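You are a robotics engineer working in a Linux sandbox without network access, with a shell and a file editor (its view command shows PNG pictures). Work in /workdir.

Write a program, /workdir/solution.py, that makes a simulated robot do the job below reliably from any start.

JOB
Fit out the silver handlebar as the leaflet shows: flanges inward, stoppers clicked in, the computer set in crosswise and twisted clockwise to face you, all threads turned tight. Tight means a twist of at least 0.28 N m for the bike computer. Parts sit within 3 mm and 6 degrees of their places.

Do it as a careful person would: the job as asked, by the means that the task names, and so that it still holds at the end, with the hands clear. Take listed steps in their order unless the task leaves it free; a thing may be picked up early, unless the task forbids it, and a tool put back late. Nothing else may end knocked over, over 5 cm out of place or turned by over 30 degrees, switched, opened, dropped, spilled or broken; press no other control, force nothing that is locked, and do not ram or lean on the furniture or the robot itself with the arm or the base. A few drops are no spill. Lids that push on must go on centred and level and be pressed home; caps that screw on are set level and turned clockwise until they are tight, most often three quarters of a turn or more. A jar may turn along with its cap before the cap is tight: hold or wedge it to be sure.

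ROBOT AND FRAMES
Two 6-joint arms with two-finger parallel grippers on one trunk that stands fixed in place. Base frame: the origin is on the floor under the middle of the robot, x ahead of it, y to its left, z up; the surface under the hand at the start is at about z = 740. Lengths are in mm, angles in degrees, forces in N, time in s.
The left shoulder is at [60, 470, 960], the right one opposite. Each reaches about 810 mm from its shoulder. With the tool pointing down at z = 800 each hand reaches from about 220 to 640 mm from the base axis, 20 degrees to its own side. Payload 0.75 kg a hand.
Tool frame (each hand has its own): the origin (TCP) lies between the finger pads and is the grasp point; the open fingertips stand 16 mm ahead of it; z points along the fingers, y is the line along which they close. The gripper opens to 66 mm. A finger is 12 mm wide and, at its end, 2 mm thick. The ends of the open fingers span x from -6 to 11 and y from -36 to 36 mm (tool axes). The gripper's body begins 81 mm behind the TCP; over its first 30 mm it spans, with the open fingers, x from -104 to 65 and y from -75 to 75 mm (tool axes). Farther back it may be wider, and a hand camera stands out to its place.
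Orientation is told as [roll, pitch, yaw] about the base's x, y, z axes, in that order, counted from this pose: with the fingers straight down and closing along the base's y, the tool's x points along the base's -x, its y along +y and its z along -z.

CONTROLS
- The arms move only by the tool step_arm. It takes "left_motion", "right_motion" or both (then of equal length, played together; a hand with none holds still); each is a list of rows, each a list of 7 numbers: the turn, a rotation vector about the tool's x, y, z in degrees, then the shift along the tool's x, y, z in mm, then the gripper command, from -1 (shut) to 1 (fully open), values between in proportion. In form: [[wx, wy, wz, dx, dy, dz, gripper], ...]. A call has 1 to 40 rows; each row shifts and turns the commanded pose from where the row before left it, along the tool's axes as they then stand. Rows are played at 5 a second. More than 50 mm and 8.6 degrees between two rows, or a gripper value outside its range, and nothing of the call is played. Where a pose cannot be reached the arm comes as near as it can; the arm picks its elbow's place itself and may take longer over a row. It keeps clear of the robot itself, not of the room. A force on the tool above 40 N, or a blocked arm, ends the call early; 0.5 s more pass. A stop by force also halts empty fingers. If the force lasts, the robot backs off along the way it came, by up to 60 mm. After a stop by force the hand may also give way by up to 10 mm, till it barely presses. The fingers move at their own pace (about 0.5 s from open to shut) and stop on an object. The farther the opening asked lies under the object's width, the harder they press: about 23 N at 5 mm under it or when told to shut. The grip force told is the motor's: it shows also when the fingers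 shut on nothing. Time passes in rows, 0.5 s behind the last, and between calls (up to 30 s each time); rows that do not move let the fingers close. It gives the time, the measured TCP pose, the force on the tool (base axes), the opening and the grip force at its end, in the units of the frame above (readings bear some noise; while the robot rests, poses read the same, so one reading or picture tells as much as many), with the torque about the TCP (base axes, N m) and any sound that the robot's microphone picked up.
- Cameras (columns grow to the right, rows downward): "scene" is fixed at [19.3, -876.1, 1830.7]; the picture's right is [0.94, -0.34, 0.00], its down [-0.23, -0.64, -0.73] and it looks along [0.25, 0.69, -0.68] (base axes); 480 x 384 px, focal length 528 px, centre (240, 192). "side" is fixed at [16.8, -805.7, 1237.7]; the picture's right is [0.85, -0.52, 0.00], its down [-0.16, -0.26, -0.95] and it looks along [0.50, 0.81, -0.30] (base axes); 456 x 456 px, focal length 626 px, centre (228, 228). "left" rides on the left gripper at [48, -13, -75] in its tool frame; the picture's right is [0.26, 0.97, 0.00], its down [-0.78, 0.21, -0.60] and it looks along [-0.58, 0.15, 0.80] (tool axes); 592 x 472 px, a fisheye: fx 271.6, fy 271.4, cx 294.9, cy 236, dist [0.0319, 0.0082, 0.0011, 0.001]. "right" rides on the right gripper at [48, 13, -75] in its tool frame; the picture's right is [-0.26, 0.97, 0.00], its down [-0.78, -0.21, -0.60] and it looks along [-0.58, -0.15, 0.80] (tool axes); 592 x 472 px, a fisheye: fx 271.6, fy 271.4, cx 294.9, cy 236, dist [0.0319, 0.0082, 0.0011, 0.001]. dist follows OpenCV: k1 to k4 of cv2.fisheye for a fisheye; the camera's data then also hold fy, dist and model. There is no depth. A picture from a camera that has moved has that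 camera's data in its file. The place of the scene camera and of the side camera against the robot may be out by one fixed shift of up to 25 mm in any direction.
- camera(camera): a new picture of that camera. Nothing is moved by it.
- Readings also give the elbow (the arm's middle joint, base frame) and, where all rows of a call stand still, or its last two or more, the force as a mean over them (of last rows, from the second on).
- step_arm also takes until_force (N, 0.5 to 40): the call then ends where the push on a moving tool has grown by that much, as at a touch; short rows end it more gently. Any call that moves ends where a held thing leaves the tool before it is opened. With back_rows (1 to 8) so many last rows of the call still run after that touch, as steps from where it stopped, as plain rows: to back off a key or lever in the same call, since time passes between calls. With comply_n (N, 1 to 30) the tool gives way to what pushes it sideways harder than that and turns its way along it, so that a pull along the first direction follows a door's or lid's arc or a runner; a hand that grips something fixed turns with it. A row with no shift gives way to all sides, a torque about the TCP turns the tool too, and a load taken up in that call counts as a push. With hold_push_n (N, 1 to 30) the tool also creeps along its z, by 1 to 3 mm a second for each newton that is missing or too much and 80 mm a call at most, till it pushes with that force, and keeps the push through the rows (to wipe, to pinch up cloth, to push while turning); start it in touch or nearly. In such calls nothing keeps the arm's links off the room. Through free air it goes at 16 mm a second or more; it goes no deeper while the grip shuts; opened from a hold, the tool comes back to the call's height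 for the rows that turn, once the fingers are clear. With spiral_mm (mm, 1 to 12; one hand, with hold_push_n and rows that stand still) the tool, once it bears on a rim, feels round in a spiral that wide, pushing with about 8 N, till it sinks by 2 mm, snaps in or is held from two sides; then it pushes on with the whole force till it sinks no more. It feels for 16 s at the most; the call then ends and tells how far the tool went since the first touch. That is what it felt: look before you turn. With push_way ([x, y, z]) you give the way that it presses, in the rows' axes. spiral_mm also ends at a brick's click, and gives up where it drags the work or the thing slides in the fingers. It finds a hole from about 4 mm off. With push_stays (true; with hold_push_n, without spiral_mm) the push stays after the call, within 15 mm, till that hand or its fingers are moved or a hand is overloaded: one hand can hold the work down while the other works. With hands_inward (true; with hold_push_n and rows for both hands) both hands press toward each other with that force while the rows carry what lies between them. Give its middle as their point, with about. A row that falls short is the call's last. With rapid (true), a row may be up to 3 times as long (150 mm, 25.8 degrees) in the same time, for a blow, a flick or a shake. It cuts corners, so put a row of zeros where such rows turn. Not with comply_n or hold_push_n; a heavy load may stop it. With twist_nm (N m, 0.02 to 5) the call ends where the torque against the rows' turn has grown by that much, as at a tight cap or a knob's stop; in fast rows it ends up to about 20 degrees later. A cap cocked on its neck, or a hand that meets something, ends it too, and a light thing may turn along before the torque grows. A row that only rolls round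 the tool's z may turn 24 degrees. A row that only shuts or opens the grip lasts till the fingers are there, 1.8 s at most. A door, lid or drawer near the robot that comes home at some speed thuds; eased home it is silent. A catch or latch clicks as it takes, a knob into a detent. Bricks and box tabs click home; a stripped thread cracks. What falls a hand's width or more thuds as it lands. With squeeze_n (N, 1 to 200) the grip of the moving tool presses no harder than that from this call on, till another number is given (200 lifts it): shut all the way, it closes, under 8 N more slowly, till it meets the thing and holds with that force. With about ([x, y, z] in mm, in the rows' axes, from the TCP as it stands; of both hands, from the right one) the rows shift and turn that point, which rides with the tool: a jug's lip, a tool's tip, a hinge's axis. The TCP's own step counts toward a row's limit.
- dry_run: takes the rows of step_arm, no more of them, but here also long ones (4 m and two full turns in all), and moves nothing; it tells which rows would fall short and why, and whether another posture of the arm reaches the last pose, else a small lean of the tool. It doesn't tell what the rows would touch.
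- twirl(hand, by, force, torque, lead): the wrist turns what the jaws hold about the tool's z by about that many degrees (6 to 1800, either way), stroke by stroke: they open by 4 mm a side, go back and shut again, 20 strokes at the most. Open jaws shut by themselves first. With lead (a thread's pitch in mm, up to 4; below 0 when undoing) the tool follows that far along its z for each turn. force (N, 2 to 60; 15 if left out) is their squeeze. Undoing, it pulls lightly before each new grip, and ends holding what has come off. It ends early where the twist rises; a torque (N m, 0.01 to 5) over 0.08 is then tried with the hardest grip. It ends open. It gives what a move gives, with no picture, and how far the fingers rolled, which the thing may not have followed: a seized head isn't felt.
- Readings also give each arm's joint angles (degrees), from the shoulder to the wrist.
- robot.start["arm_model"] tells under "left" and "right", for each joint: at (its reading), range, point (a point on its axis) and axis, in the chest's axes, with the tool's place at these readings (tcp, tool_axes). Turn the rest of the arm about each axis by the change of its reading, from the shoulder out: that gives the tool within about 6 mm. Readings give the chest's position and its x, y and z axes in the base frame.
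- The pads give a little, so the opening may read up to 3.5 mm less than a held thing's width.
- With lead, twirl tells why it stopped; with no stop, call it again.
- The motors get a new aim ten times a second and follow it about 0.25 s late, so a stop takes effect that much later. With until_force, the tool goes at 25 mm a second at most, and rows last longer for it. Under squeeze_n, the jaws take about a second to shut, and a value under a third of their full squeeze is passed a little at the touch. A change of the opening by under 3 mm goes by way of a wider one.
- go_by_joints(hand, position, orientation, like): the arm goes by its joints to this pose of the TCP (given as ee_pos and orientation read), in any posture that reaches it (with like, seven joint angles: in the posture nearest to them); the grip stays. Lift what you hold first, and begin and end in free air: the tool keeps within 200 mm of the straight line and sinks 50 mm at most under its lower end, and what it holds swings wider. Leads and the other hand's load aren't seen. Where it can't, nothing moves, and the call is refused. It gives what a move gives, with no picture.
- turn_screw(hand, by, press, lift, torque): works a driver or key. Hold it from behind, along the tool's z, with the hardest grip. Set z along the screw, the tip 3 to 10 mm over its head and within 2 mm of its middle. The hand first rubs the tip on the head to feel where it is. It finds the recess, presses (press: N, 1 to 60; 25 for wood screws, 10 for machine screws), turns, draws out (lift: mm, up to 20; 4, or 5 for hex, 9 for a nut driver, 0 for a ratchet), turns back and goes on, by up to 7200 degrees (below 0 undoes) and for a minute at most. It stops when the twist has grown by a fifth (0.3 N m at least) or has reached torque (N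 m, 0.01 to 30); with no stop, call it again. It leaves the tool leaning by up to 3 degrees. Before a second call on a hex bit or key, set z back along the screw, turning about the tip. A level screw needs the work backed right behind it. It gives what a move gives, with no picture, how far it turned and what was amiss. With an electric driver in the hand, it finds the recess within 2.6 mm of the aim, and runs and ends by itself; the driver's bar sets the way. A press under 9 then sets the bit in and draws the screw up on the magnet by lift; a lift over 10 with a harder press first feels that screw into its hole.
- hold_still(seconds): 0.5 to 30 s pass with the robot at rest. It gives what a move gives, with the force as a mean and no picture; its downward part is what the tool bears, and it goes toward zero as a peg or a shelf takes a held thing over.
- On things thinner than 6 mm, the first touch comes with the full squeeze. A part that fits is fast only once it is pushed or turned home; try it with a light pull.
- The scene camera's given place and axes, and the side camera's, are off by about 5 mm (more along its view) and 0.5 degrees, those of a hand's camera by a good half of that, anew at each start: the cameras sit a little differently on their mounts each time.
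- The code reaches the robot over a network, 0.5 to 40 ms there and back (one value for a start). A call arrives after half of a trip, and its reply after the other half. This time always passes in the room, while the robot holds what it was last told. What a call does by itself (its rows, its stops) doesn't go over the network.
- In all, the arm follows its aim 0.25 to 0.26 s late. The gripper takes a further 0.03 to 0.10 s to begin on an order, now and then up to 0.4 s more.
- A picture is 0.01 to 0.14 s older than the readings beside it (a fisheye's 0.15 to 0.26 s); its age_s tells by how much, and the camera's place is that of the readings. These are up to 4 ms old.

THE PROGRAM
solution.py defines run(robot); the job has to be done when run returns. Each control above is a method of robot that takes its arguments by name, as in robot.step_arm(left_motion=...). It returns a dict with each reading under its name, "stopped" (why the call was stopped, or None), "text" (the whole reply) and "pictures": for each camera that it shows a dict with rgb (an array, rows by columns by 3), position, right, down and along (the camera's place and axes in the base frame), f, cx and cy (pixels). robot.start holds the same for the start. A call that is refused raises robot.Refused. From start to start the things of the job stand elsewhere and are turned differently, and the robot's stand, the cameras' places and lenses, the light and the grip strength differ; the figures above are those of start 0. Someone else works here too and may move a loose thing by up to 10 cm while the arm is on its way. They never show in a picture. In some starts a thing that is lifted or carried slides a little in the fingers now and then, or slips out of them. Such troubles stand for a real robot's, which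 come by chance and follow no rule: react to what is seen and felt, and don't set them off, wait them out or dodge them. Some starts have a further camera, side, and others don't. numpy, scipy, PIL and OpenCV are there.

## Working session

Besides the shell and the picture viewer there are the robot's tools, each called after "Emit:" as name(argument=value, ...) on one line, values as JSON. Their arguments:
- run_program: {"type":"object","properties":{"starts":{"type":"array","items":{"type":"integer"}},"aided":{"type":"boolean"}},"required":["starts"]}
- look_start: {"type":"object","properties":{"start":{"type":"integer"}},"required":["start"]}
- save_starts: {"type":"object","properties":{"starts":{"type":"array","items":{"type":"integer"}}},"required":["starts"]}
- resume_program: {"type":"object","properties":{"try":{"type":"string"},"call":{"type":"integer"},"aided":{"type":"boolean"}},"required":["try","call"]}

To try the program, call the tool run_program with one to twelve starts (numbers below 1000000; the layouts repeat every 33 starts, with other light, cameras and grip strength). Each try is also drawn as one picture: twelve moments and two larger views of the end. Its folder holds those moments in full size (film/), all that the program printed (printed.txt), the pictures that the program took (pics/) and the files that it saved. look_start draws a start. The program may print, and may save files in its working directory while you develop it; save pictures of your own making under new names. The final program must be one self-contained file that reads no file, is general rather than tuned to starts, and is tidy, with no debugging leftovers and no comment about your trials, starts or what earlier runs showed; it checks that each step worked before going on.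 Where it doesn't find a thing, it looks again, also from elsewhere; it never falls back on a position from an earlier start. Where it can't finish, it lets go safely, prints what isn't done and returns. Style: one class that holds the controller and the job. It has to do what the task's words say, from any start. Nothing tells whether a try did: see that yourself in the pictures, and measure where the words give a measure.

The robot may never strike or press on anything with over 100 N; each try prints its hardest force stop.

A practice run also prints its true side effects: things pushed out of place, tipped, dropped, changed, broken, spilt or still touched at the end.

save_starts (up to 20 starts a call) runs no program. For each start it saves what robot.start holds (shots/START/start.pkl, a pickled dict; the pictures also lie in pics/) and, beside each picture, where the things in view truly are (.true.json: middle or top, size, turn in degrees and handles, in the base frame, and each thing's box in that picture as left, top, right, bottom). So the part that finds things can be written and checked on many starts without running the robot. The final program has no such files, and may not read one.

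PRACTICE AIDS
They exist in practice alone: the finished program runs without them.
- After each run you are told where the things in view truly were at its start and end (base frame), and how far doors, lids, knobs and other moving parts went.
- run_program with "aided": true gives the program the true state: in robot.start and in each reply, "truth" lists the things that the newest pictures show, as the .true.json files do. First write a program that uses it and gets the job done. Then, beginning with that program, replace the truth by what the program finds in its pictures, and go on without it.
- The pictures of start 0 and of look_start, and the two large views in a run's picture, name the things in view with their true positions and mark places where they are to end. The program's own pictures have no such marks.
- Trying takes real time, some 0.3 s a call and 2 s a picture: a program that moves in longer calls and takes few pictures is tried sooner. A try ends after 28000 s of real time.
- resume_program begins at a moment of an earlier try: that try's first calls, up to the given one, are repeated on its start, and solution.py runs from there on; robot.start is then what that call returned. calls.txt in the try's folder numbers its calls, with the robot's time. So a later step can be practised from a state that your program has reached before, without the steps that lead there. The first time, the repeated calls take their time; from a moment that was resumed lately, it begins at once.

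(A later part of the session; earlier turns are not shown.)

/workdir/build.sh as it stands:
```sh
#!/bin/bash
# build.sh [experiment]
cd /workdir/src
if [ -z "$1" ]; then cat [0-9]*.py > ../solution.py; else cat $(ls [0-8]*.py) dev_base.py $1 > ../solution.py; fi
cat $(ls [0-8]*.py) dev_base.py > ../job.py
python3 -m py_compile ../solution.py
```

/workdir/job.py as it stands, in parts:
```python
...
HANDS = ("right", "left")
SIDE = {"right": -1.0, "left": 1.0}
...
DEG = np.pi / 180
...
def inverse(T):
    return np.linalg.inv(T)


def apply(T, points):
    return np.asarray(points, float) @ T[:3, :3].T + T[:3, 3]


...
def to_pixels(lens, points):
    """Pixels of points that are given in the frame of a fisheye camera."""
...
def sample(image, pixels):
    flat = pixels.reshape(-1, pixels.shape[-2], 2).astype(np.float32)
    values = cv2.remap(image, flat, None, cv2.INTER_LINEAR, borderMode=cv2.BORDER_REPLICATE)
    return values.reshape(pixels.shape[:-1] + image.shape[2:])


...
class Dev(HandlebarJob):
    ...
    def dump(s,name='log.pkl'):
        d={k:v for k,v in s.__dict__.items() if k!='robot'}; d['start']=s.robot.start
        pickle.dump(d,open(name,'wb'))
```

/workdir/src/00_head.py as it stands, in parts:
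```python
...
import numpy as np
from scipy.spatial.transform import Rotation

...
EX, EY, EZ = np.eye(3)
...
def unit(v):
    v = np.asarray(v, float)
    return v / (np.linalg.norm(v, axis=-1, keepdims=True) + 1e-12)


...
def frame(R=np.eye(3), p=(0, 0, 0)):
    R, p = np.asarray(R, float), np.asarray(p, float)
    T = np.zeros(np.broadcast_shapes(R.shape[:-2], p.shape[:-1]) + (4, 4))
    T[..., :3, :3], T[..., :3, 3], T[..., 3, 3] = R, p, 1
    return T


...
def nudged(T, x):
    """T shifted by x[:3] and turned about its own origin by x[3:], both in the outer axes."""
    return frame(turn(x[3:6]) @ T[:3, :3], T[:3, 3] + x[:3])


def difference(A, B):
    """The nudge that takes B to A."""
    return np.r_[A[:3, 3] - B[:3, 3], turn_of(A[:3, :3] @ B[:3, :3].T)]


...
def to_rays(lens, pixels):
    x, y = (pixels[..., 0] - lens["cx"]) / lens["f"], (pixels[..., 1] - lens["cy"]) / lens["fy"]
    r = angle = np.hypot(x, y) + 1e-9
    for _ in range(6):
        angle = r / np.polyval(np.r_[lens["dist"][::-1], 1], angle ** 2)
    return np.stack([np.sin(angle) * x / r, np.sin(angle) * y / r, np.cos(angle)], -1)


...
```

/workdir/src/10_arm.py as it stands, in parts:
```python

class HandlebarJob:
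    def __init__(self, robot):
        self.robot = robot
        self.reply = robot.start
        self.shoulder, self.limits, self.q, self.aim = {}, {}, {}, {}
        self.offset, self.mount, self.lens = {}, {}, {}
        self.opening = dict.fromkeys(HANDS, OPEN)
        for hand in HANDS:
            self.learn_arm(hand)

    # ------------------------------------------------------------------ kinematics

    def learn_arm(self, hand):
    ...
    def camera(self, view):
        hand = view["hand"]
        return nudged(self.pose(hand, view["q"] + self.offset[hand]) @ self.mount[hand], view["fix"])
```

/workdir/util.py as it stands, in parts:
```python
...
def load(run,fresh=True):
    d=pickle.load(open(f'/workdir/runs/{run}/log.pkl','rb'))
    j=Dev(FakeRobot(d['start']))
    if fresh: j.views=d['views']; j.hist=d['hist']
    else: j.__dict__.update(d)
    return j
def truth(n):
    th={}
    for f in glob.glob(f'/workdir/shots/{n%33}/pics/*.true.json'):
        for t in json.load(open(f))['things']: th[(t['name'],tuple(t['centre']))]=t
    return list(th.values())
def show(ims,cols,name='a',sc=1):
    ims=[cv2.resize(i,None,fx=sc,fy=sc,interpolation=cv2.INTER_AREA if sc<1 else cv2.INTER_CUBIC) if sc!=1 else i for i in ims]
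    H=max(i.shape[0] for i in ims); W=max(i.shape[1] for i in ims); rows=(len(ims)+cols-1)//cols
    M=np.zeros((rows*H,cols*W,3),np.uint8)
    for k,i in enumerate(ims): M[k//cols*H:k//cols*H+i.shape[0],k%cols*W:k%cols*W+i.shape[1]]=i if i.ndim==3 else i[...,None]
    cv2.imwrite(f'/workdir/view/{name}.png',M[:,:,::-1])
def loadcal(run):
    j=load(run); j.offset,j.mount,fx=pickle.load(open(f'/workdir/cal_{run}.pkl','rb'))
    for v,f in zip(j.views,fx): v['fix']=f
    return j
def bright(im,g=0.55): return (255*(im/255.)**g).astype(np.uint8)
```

View /workdir/view/a.png

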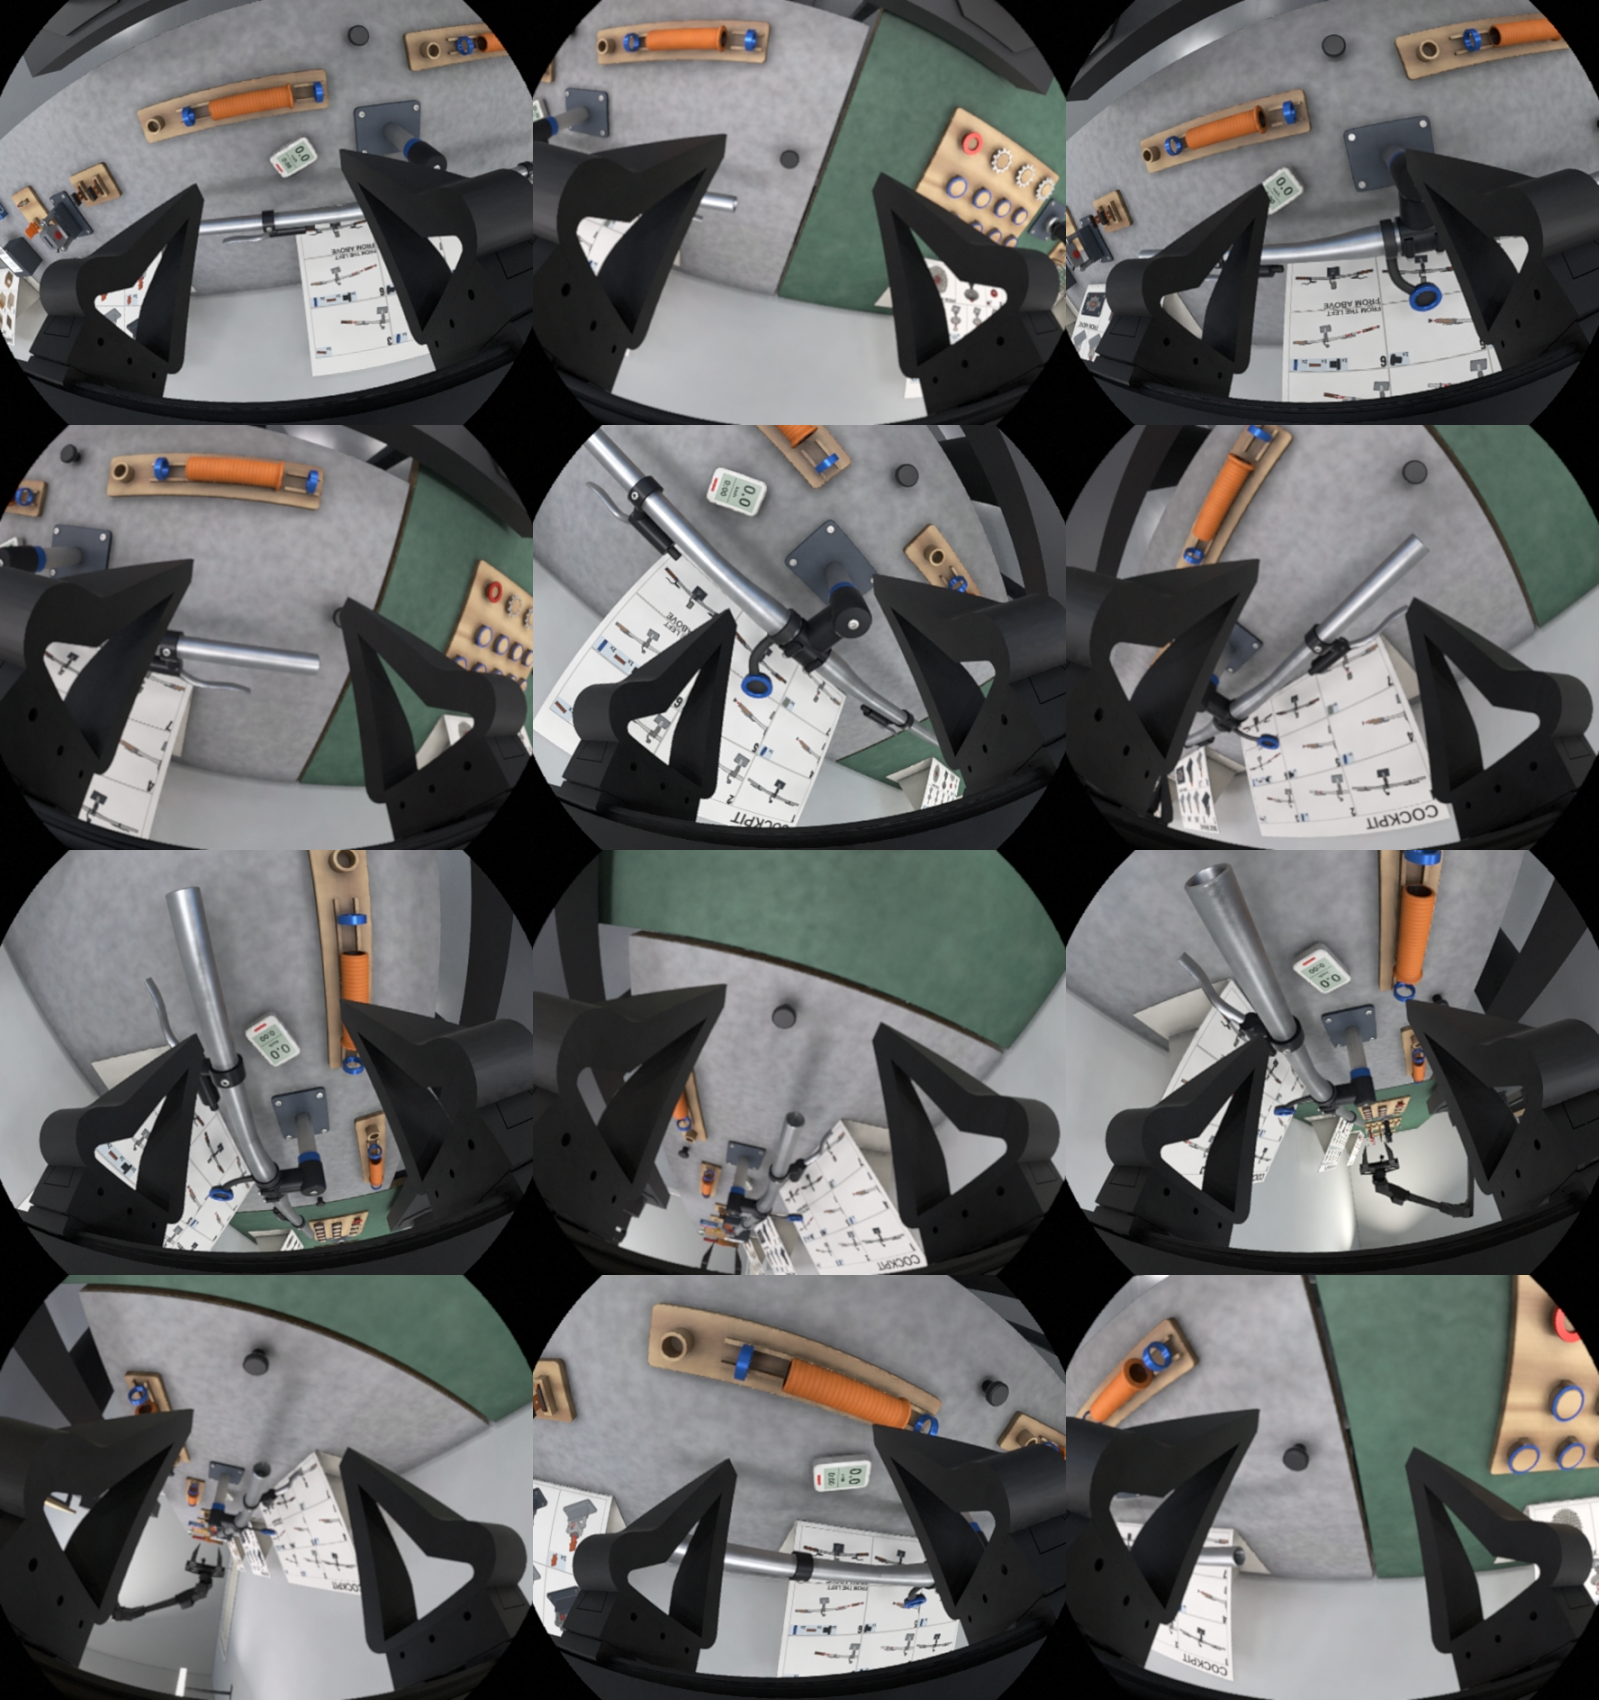

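View /workdir/view/b.png

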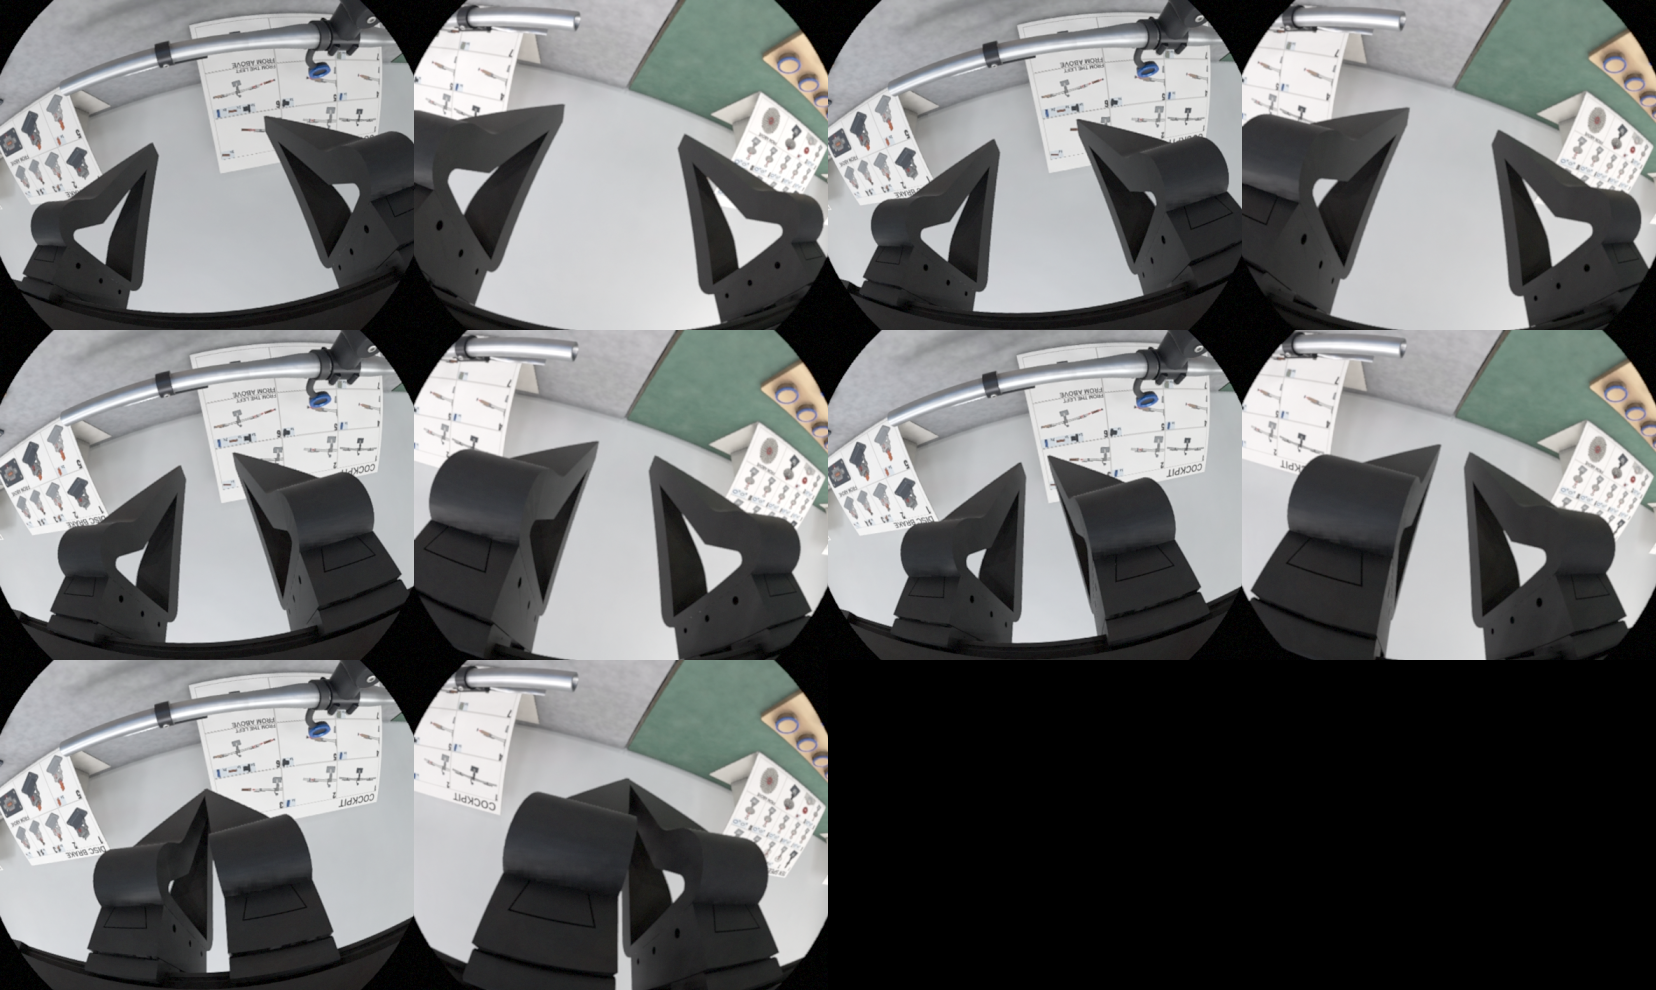

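```bash
cd /workdir; python3 -c "
from util import *
j=loadcal('006_start13')
show([bright(j.views[k]['rgb'][120:,:],0.45) for k in (21,25)],1,'a',2.2)
for h in HANDS: print(j.mount[h], j.offset[h]/DEG)
print([v['width'] for v in j.views[20:]])
"
python3 - <<'E'
import sys; sys.path.insert(0,'/workdir')
from util import *
M={0:(670,85),3:(620,85)}
for ks,m in (((4,7,14,23,26,29),(620,35)),((12,18),(670,-65)),((11,22),(670,-115)),((5,19,20,21,25,27,32),(620,-15)),((8,9,16),(620,-65)),((2,31),(620,-115)),((1,6,10,15,17,28,30),(570,-15)),((13,24),(570,-115))):
    for k in ks: M[k]=m
pickle.dump(M,open('/workdir/mounts.pkl','wb'))
for n in range(33):
    mx,my=M[n]; out=[]
    for t in truth(n):
        x,y,z=t['centre']
        if t['name'] in('lock collar','flanged grip','bar end stopper','bike computer') and abs(y)<560:
            bx=mx-78-max(0,abs(y-my)-130)*0.11
            if abs(y-my)<420 and bx-x<100: out.append('%s(%d,%d) d=%d'%(t['name'].split()[-1][:4],x,y-my,bx-x))
    print(n,M[n],' '.join(out))
E
```

```text
[[ -0.26  -0.77  -0.58  52.92]
 [  0.97  -0.2   -0.16  12.88]
 [  0.    -0.6    0.8  -81.41]
 [  0.     0.     0.     1.  ]] [ 0.16  0.39  0.03 -0.71  0.15 -0.71]
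[[  0.25  -0.77  -0.58  44.72]
 [  0.97   0.2    0.15 -12.93]
 [ -0.    -0.6    0.8  -76.18]
 [  0.     0.     0.     1.  ]] [ 1.27  0.1  -0.09 -3.55  0.76  0.5 ]
[65.9, 66.0, 48.1, 48.2, 30.1, 30.0, 14.9, 14.9, 0.2, 0.0, 65.4, 65.4, 65.4, 65.4, 65.4, 65.4, 65.4]
0 (670, 85) coll(510,-101) d=82 coll(484,-287) d=90 grip(497,-195) d=87
1 (570, -15) coll(386,391) d=77 coll(408,204) d=75 grip(397,297) d=76 stop(421,-35) d=71 stop(443,-153) d=46
2 (620, -115) coll(455,186) d=80 stop(492,-138) d=49
3 (620, 85) coll(425,389) d=88
4 (620, 35) coll(418,360) d=98 comp(476,-214) d=56
5 (620, -15) stop(455,175) d=82
6 (570, -15) coll(403,-97) d=89 coll(414,-285) d=60 grip(408,-192) d=77
7 (620, 35) coll(451,342) d=67 grip(432,249) d=96
8 (620, -65) coll(477,-136) d=64 coll(464,-324) d=56 grip(470,-230) d=61 stop(485,207) d=48
9 (620, -65) stop(497,125) d=45 stop(464,-199) d=70
10 (570, -15) coll(372,395) d=90 coll(426,215) d=56 grip(399,305) d=73 stop(426,74) d=66 stop(420,-198) d=64
11 (670, -115) stop(464,419) d=96
12 (670, -65) coll(499,221) d=82 grip(478,312) d=93 stop(512,-229) d=69
13 (570, -115) stop(428,412) d=32 comp(446,-169) d=41
14 (620, 35) coll(478,419) d=32 coll(471,231) d=59 grip(475,324) d=45 comp(487,-184) d=49
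15 (570, -15) stop(410,-205) d=73
16 (620, -65) coll(493,-154) d=46 coll(472,-341) d=46 grip(482,-248) d=47 stop(476,172) d=61
17 (570, -15) coll(365,397) d=97 coll(428,-149) d=61 grip(387,-234) d=93 stop(448,-73) d=44
18 (670, -65) stop(525,352) d=42 stop(513,-312) d=58
19 (620, -15) coll(467,326) d=53 coll(494,140) d=46 grip(481,232) d=49 stop(482,-368) d=33
20 (620, -15) stop(486,194) d=48 stop(472,-180) d=64
21 (620, -15) coll(478,384) d=36 coll(483,196) d=51 grip(481,290) d=43 stop(478,-83) d=64
22 (670, -115) coll(526,232) d=54 grip(484,316) d=87
23 (620, 35) coll(478,415) d=32 grip(451,324) d=69 coll(449,-112) d=93 coll(429,-299) d=94 grip(439,-206) d=94 stop(453,84) d=89
24 (570, -115) coll(400,414) d=60 coll(444,231) d=36 grip(422,322) d=48 stop(445,-102) d=47
25 (620, -15) coll(484,-157) d=55 coll(480,-345) d=38 grip(482,-251) d=46 stop(453,391) d=60
26 (620, 35) coll(467,384) d=47 coll(464,196) d=70 grip(465,289) d=59 coll(499,-101) d=43 coll(494,-289) d=30 grip(496,-196) d=38
27 (620, -15) coll(480,404) d=31 coll(459,217) d=73 grip(469,310) d=53 coll(477,-144) d=63 coll(451,-330) d=69 grip(464,-238) d=66
28 (570, -15) stop(418,51) d=74 stop(423,-375) d=42
29 (620, 35) coll(494,-175) d=43 coll(447,-357) d=70 grip(470,-266) d=57 stop(465,158) d=73
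30 (570, -15) coll(440,-175) d=47 coll(390,-356) d=77 grip(415,-266) d=62 stop(411,46) d=81
31 (620, -115) coll(452,391) d=61 coll(492,207) d=41 grip(472,299) d=51 comp(493,-166) d=45
32 (620, -15) coll(459,382) d=55 coll(463,194) d=71 grip(461,287) d=63 stop(457,-299) d=66
```

View /workdir/view/a.png

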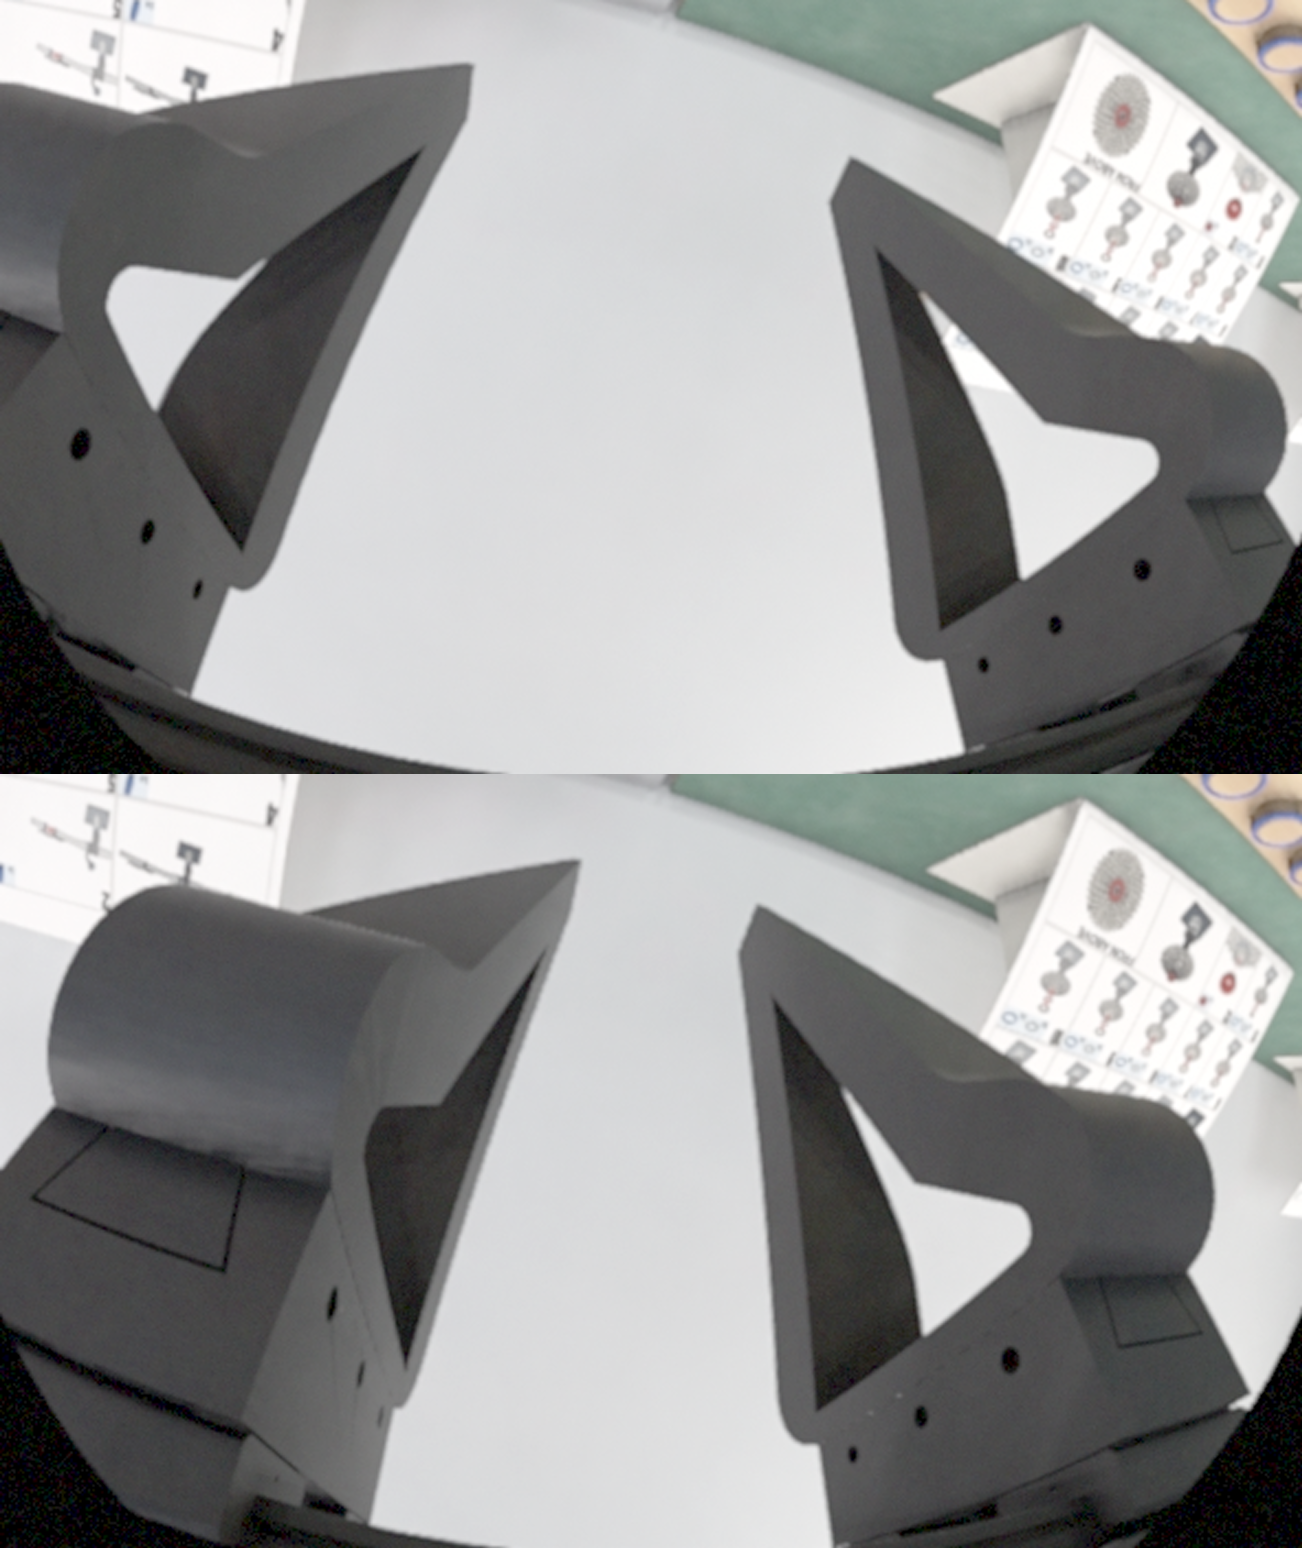

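```bash
cd /workdir; cat > t7.py <<'E'
from util import *
ims=[]
for run in (0,3,13,24,41,55):
    j=loadcal(f'006_start{run}')
    for k in (20,21):
        v=j.views[k]; h=v['hand']
        for sg in (SIDE[h],):
            s=4; x,z=np.meshgrid(np.arange(-30*s,40*s)/s,np.arange(25*s,-75*s,-1)/s)
            P=np.stack([x,np.full_like(x,sg*v['width']/2),z],-1)
            px=to_pixels(v['lens'],apply(inverse(j.mount[h]),P))
            im=bright(sample(v['rgb'],px),0.5)
            for g in range(-30,40,10): cv2.line(im,((g+30)*s,0),((g+30)*s,400),(255,255,0) if g==0 else (0,160,160),1)
            for g in range(-70,25,10): cv2.line(im,(0,(25-g)*s),(280,(25-g)*s),(255,255,0) if g==0 else (0,160,160),1)
            ims.append(im)
show(ims,6,'a')
E
python3 t7.py
```

```text
(no output)
```

View /workdir/view/a.png

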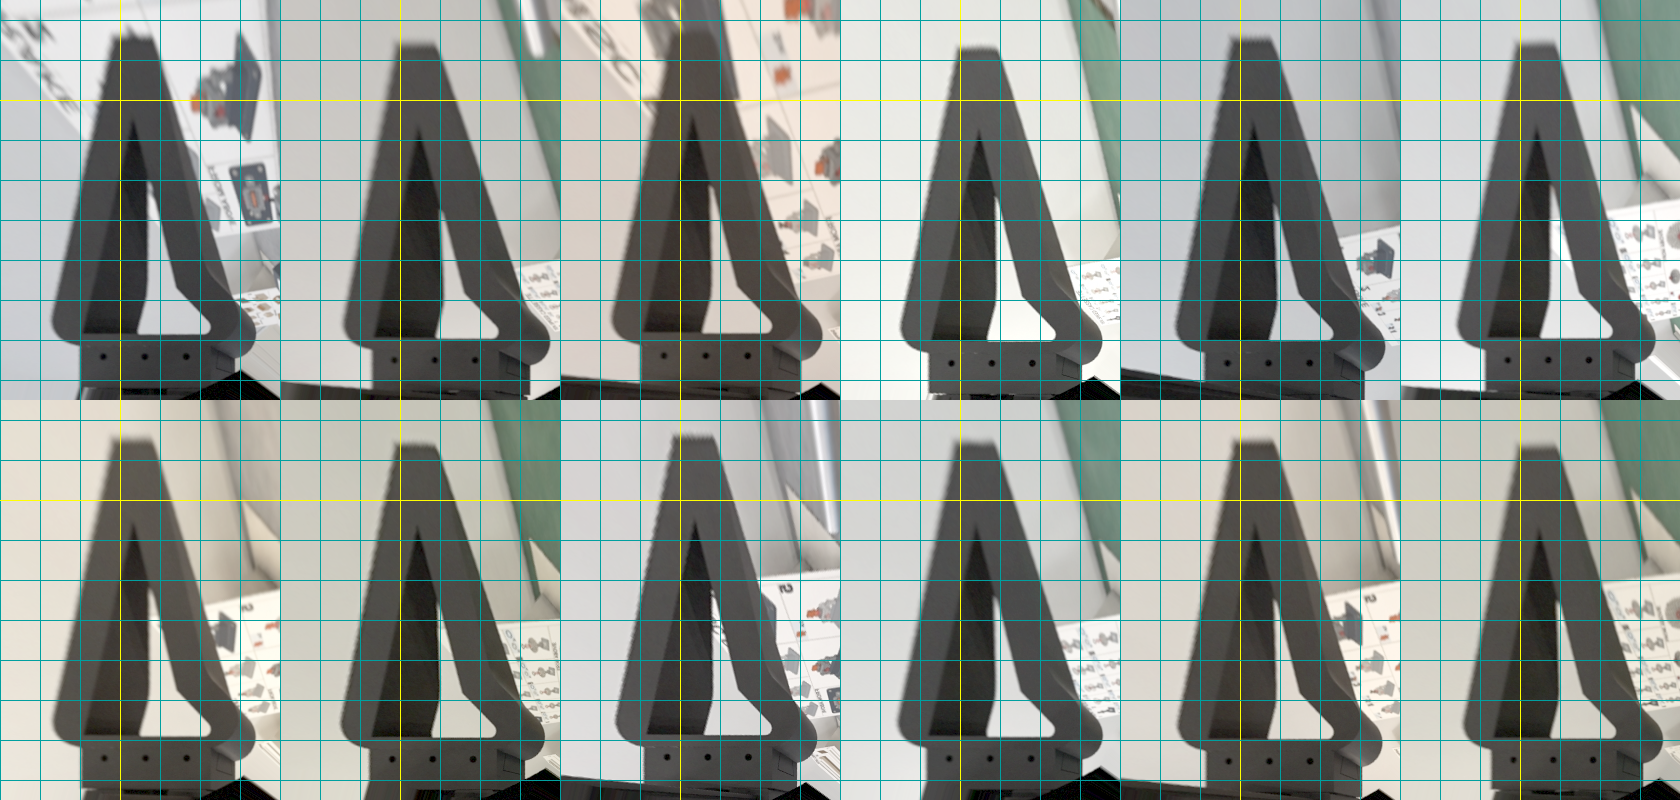

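```bash
cd /workdir; rm src/15_tmp.py; python3 - <<'E'
s=open('src/10_arm.py').read()
s=s.replace('''class HandlebarJob:
''','''class HandlebarJob:
    SEAT_SPREAD = np.r_[4, 4, 5, np.full(3, 0.3 * DEG)]
    VIEW_SPREAD = np.r_[np.full(3, 0.4), np.full(3, 0.06 * DEG)]

''')
open('src/10_arm.py','w').write(s)
E
cat > src/05_shapes.py <<'E'
# A solid is a stack of tubes (from, to, inner radius, outer radius) along its own z; a core widens it to a rounded box.
COLLAR = {"colour": "blue", "tubes": [(-4.5, 4.5, 11.4, 15.0)]}
GRIP = {"colour": "orange", "tubes": [(-57.0, 53.0, 11.4, 15.5), (53.0, 57.0, 11.4, 19.0)]}
STOPPER = {"colour": "dark", "tubes": [(-3.0, 3.0, 0.0, 15.0), (3.0, 24.0, 0.0, 9.0)]}
COMPUTER = {"colour": "white", "tubes": [(-7.0, 7.0, 0.0, 7.0)], "core": (28.0, 16.0)}
BAR_END = {"colour": "metal", "tubes": [(0.0, 125.0, 0.0, 11.1)], "open": 125.0}
MOUNT = {"colour": "blue", "tubes": [(-6.0, 0.0, 12.5, 19.0)]}

# The finger as convex pieces: x, distance outward from the pad, z.
FINGER = [[(x, y, 15) for x in (-2, 9.5) for y in (0, 2)] + [(x, y, z) for x, z in ((-17, -58), (24, -46)) for y in (0, 24)],
          [(x, y, z) for x, z in ((22, -45), (30, -50), (31, -58), (22, -70), (-11, -70), (-17, -58)) for y in (0, 25)]]


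def pierces(solid, eye, points):
    """Whether the lines from the eye through these points meet the solid (all in the solid's frame)."""
    rays = points - eye
    along = np.where(np.abs(rays[:, 2]) < 1e-6, 1e-6, rays[:, 2])
    nearest = -(rays[:, :2] @ eye[:2]) / (rays[:, :2] ** 2).sum(1)
    met = np.zeros(len(rays), bool)
    for start, end, inner, outer in solid["tubes"]:
        t = np.sort([(start - eye[2]) / along, (end - eye[2]) / along], axis=0)
        t = np.vstack([t, np.clip(nearest, t[0], t[1])])
        off = np.abs(eye[:2] + t[..., None] * rays[:, :2]) - solid.get("core", 0)
        radius = np.linalg.norm(np.maximum(off, 0), axis=-1)
        met |= (radius.min(0) < outer) & (radius.max(0) >= inner)
    return met


def outline(solid, eye):
    """Points on the solid's silhouette as seen from the eye, and the outward direction at each."""
    core = np.r_[solid.get("core", (0, 0)), 0]
    angle = (np.arange(48) + 0.5) * np.pi / 24
    radial = np.c_[np.cos(angle), np.sin(angle), np.zeros(48)]
    points, tangents = [], []
    for start, end, inner, outer in solid["tubes"]:
        for z in {start, end} - {solid.get("open")}:
            for radius in {inner, outer} - {0}:
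                points.append(radius * radial + np.sign(radial) * core + z * EZ)
                tangents.append(np.cross(EZ, radial))
            for k in (0, 1) if core.any() else ():
                for side in (-1, 1):
                    run = np.linspace(-core[k], core[k], 15)[:, None] * np.eye(3)[k]
                    points.append(run + side * (core[1 - k] + outer) * np.eye(3)[1 - k] + z * EZ)
                    tangents.append(np.tile(np.eye(3)[k], (15, 1)))
        if not core.any() and np.hypot(*eye[:2]) > outer:
            z = np.arange(start + 1, end - 0.5, 2.0)[:, None] * EZ
            for side in (-1, 1):
                limb = np.arctan2(eye[1], eye[0]) + side * np.arccos(outer / np.hypot(*eye[:2]))
                points.append(z + outer * np.array([np.cos(limb), np.sin(limb), 0]))
                tangents.append(np.tile(EZ, (len(z), 1)))
    points = np.vstack(points)
    normals = unit(np.cross(points - eye, np.vstack(tangents)))
    side = pierces(solid, eye, points - 0.25 * normals) * 1 - pierces(solid, eye, points + 0.25 * normals)
    return points[side != 0], (normals * side[:, None])[side != 0]


E
cat > src/30_vision.py <<'E'
    # ------------------------------------------------------------------ fitting outlines

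    def unhidden(self, view):
        """The pixels that show the room rather than the hand or the lens's rim."""
        if "free" not in view:
            lens, seat = view["lens"], self.mount[view["hand"]]
            size = view["rgb"].shape[1::-1]
            grid = np.stack(np.meshgrid(np.linspace(0, size[0], 74), np.linspace(0, size[1], 59)), -1)
            rays = to_rays(lens, grid)
            margin = np.minimum(rays @ seat[2, :3] - 0.24, rays[..., 2] - 0.47).astype(np.float32)
            free = (cv2.resize(margin, size) > 0).astype(np.uint8)
            for side in (-1, 1):
                for piece in FINGER:
                    corners = apply(inverse(seat), (np.array(piece) + EY * view["width"] / 2) * [1, side, 1])
                    flat = corners[:, :2] / np.maximum(corners[:, 2:], 1)
                    hull = unit(corners[cv2.convexHull(flat.astype(np.float32), returnPoints=False)[:, 0]])
                    edge = np.linspace(hull, np.roll(hull, -1, 0), 8, axis=1).reshape(-1, 3)
                    cv2.fillPoly(free, [np.round(to_pixels(lens, edge)).astype(np.int32)], 0)
            view["free"] = cv2.erode(free, np.ones((5, 5), np.uint8))
        return view["free"]

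    def balanced(self, view):
        """The picture scaled so that the table's grey is one in each channel."""
        rgb = view["rgb"].astype(np.float32)
        usable = rgb[::4, ::4][self.unhidden(view)[::4, ::4] > 0] + 1
        tint = np.log(usable[:, :2] / usable[:, 1:])
        grey = (np.abs(tint) < 0.2).all(1) & (usable[:, 1] > 45) & (usable.max(1) < 245)
        grey &= (np.abs(tint - np.median(tint[grey], axis=0)) < 0.05).all(1)
        return rgb / np.median(usable[grey], axis=0)

    def evidence(self, view, colour):
        """A picture that is the higher the more a pixel has this colour."""
        if colour not in view:
            rgb = cv2.GaussianBlur(self.balanced(view), (0, 0), 0.6)
            red, green, blue = np.moveaxis(rgb, -1, 0)
            light = rgb.mean(2)
            view[colour] = {"blue": lambda: np.clip((blue - red) / (light + 0.25), 0, 1),
                            "orange": lambda: np.clip((red - green) / (light + 0.25) - 0.15, 0, 1),
                            "dark": lambda: np.clip(1.2 - 1.2 * rgb.max(2), 0, 1),
                            "white": lambda: np.clip(light - 0.4, 0, 1.2),
                            "metal": lambda: 1.5 * np.log(rgb + 0.2)}[colour]()
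        return view[colour]

    def edges(self, solid, T, view, reach):
        """For each outline point in sight: its direction, how far off the picture's edge is (mm), pixels per mm, contrast."""
        local = inverse(self.camera(view)) @ T
        points, normals = outline(solid, inverse(local)[:3, 3])
        pixels = to_pixels(view["lens"], apply(local, points))
        across = (to_pixels(view["lens"], apply(local, points + 0.1 * normals)) - pixels) / 0.1
        scale = np.linalg.norm(across, axis=1)
        free = cv2.copyMakeBorder(self.unhidden(view), 1, 1, 1, 1, cv2.BORDER_CONSTANT, value=0)
        seen = sample(free, pixels[:, None] + 1 + unit(across)[:, None] * np.array([[-2], [2]])).min(1) > 0
        if seen.sum() < 4:
            return None
        points, normals, pixels, across, scale = (a[seen] for a in (points, normals, pixels, across, scale))
        half = int(np.ceil(2 * np.clip(reach * np.median(scale), 2.0, 30))) + 2
        steps = np.arange(-half, half + 1) / 2
        probes = pixels[:, None] + steps[:, None] * unit(across)[:, None]
        sideways = unit(across)[:, None, ::-1] * [1, -1]
        image = self.evidence(view, solid["colour"])
        profile = np.mean([sample(image, probes + k * sideways) for k in (-1, 0, 1)], axis=0)
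        fall = profile[:, :-4] - profile[:, 4:]
        if fall.ndim == 3:
            fall = np.linalg.norm(fall - gaussian_filter1d(fall, 4, axis=1), axis=2)
        fall = fall * (minimum_filter1d(sample(free, probes + 1), 5, axis=1)[:, 2:-2] > 0)
        peak = (fall[:, 1:-1] >= fall[:, :-2]) & (fall[:, 1:-1] > fall[:, 2:])
        best = (peak * fall[:, 1:-1] / (1 + (2 * steps[3:-3] / half) ** 2)).argmax(1)
        rows = np.arange(len(best))
        before, top, after = (fall[rows, best + k] for k in range(3))
        off = steps[3:-3][best] + 0.25 * np.clip((after - before) / np.maximum(2 * top - before - after, 1e-6), -1, 1)
        return points, normals, off / scale, scale, top * peak[rows, best]

    def fit(self, solid, guess, views, spread, reaches=(6, 4, 2.5, 1.5, 1, 0.7)):
        """Lays the solid's outline on the pictures' edges; gives its pose and the share of the outline that is met.

        spread holds the guess's uncertainty along and about the solid's own axes, in mm and degrees."""
        T, share = guess, 0.0
        firmness = np.diag((np.array(spread) * np.repeat([1, DEG], 3)) ** -2.0)
        for reach in reaches:
            found = [e for e in (self.edges(solid, T, view, reach) for view in views) if e]
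            if not found:
                return guess, 0.0
            points, normals, off, scale, contrast = (np.concatenate(column) for column in zip(*found))
            J = np.c_[normals, np.cross(points, normals)]
            trust = np.clip(contrast / 0.15, 0, 1) ** 2 * (contrast > 0.03)
            noise = np.maximum(0.5 / scale + 0.1, reach / 4)
            gone, x = difference(inverse(guess) @ T, np.eye(4)), np.zeros(6)
            for width in (3, 2, 1.5, 1.5):
                weight = trust / (1 + ((off - J @ x) / (width * noise)) ** 2) ** 2 / (8 * noise ** 2)
                x = np.linalg.solve(J.T @ (J * weight[:, None]) + firmness, J.T @ (weight * off) - firmness @ gone)
            T = T @ nudged(np.eye(4), x)
            share = (trust * (np.abs(off - J @ x) < 2 * noise)).sum() / max(len(off), 25)
        return T, share

E
sed -i 's/^from scipy.spatial.transform import Rotation/from scipy.ndimage import gaussian_filter1d, minimum_filter1d\nfrom scipy.spatial.transform import Rotation/' src/00_head.py
cat >> util.py <<'E'
def overlay(j,solid,T,v,size=None,sc=3,g=0.7,pad=15,im=None):
    L=inverse(j.camera(v))@T; P,N=outline(solid,inverse(L)[:3,3]); px=to_pixels(v['lens'],apply(L,P))
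    lo=np.maximum(px.min(0)-pad,0).astype(int); hi=np.minimum(px.max(0)+pad,[591,471]).astype(int)
    if (hi-lo).min()<8: return None
    if size: sc=size/(hi-lo).max()
    im=cv2.resize((bright(v['rgb'],g) if im is None else im)[lo[1]:hi[1],lo[0]:hi[0]],None,fx=sc,fy=sc,interpolation=cv2.INTER_CUBIC)
    for p in (px-lo+.5)*sc-.5: cv2.circle(im,(int(p[0]*8),int(p[1]*8)),8,(0,255,0),-1,cv2.LINE_AA,3)
    cv2.putText(im,str(v.get('n','')),(2,12),0,.45,(255,255,0),1)
    return im
def load5(run):
    import geo0
    V,X=geo0.load(run); j=loadcal('006_start13'); j.views=[]
    for n,p in enumerate(V):
        j.views.append({'hand':p['h'],'rgb':np.array(p['rgb']),'width':66.,'lens':j.lens['left'],'pose':frame(p['R'],p['C']),'n':n})
    j.camera=lambda v:v['pose']
    return j
E
./build.sh e1.py; cat > t7.py <<'E'
from util import *
ims=[]
for run in (13,24):
    j=loadcal(f'006_start{run}')
    for k in (20,25,26):
        v=j.views[k]; im=bright(v['rgb'],.5); m=j.unhidden(v); im[cv2.morphologyEx(m,cv2.MORPH_GRADIENT,np.ones((2,2)))>0]=(255,0,0); ims.append(im)
show(ims,3,'a',.9)
E
python3 t7.py
```

```text
(no output)
```

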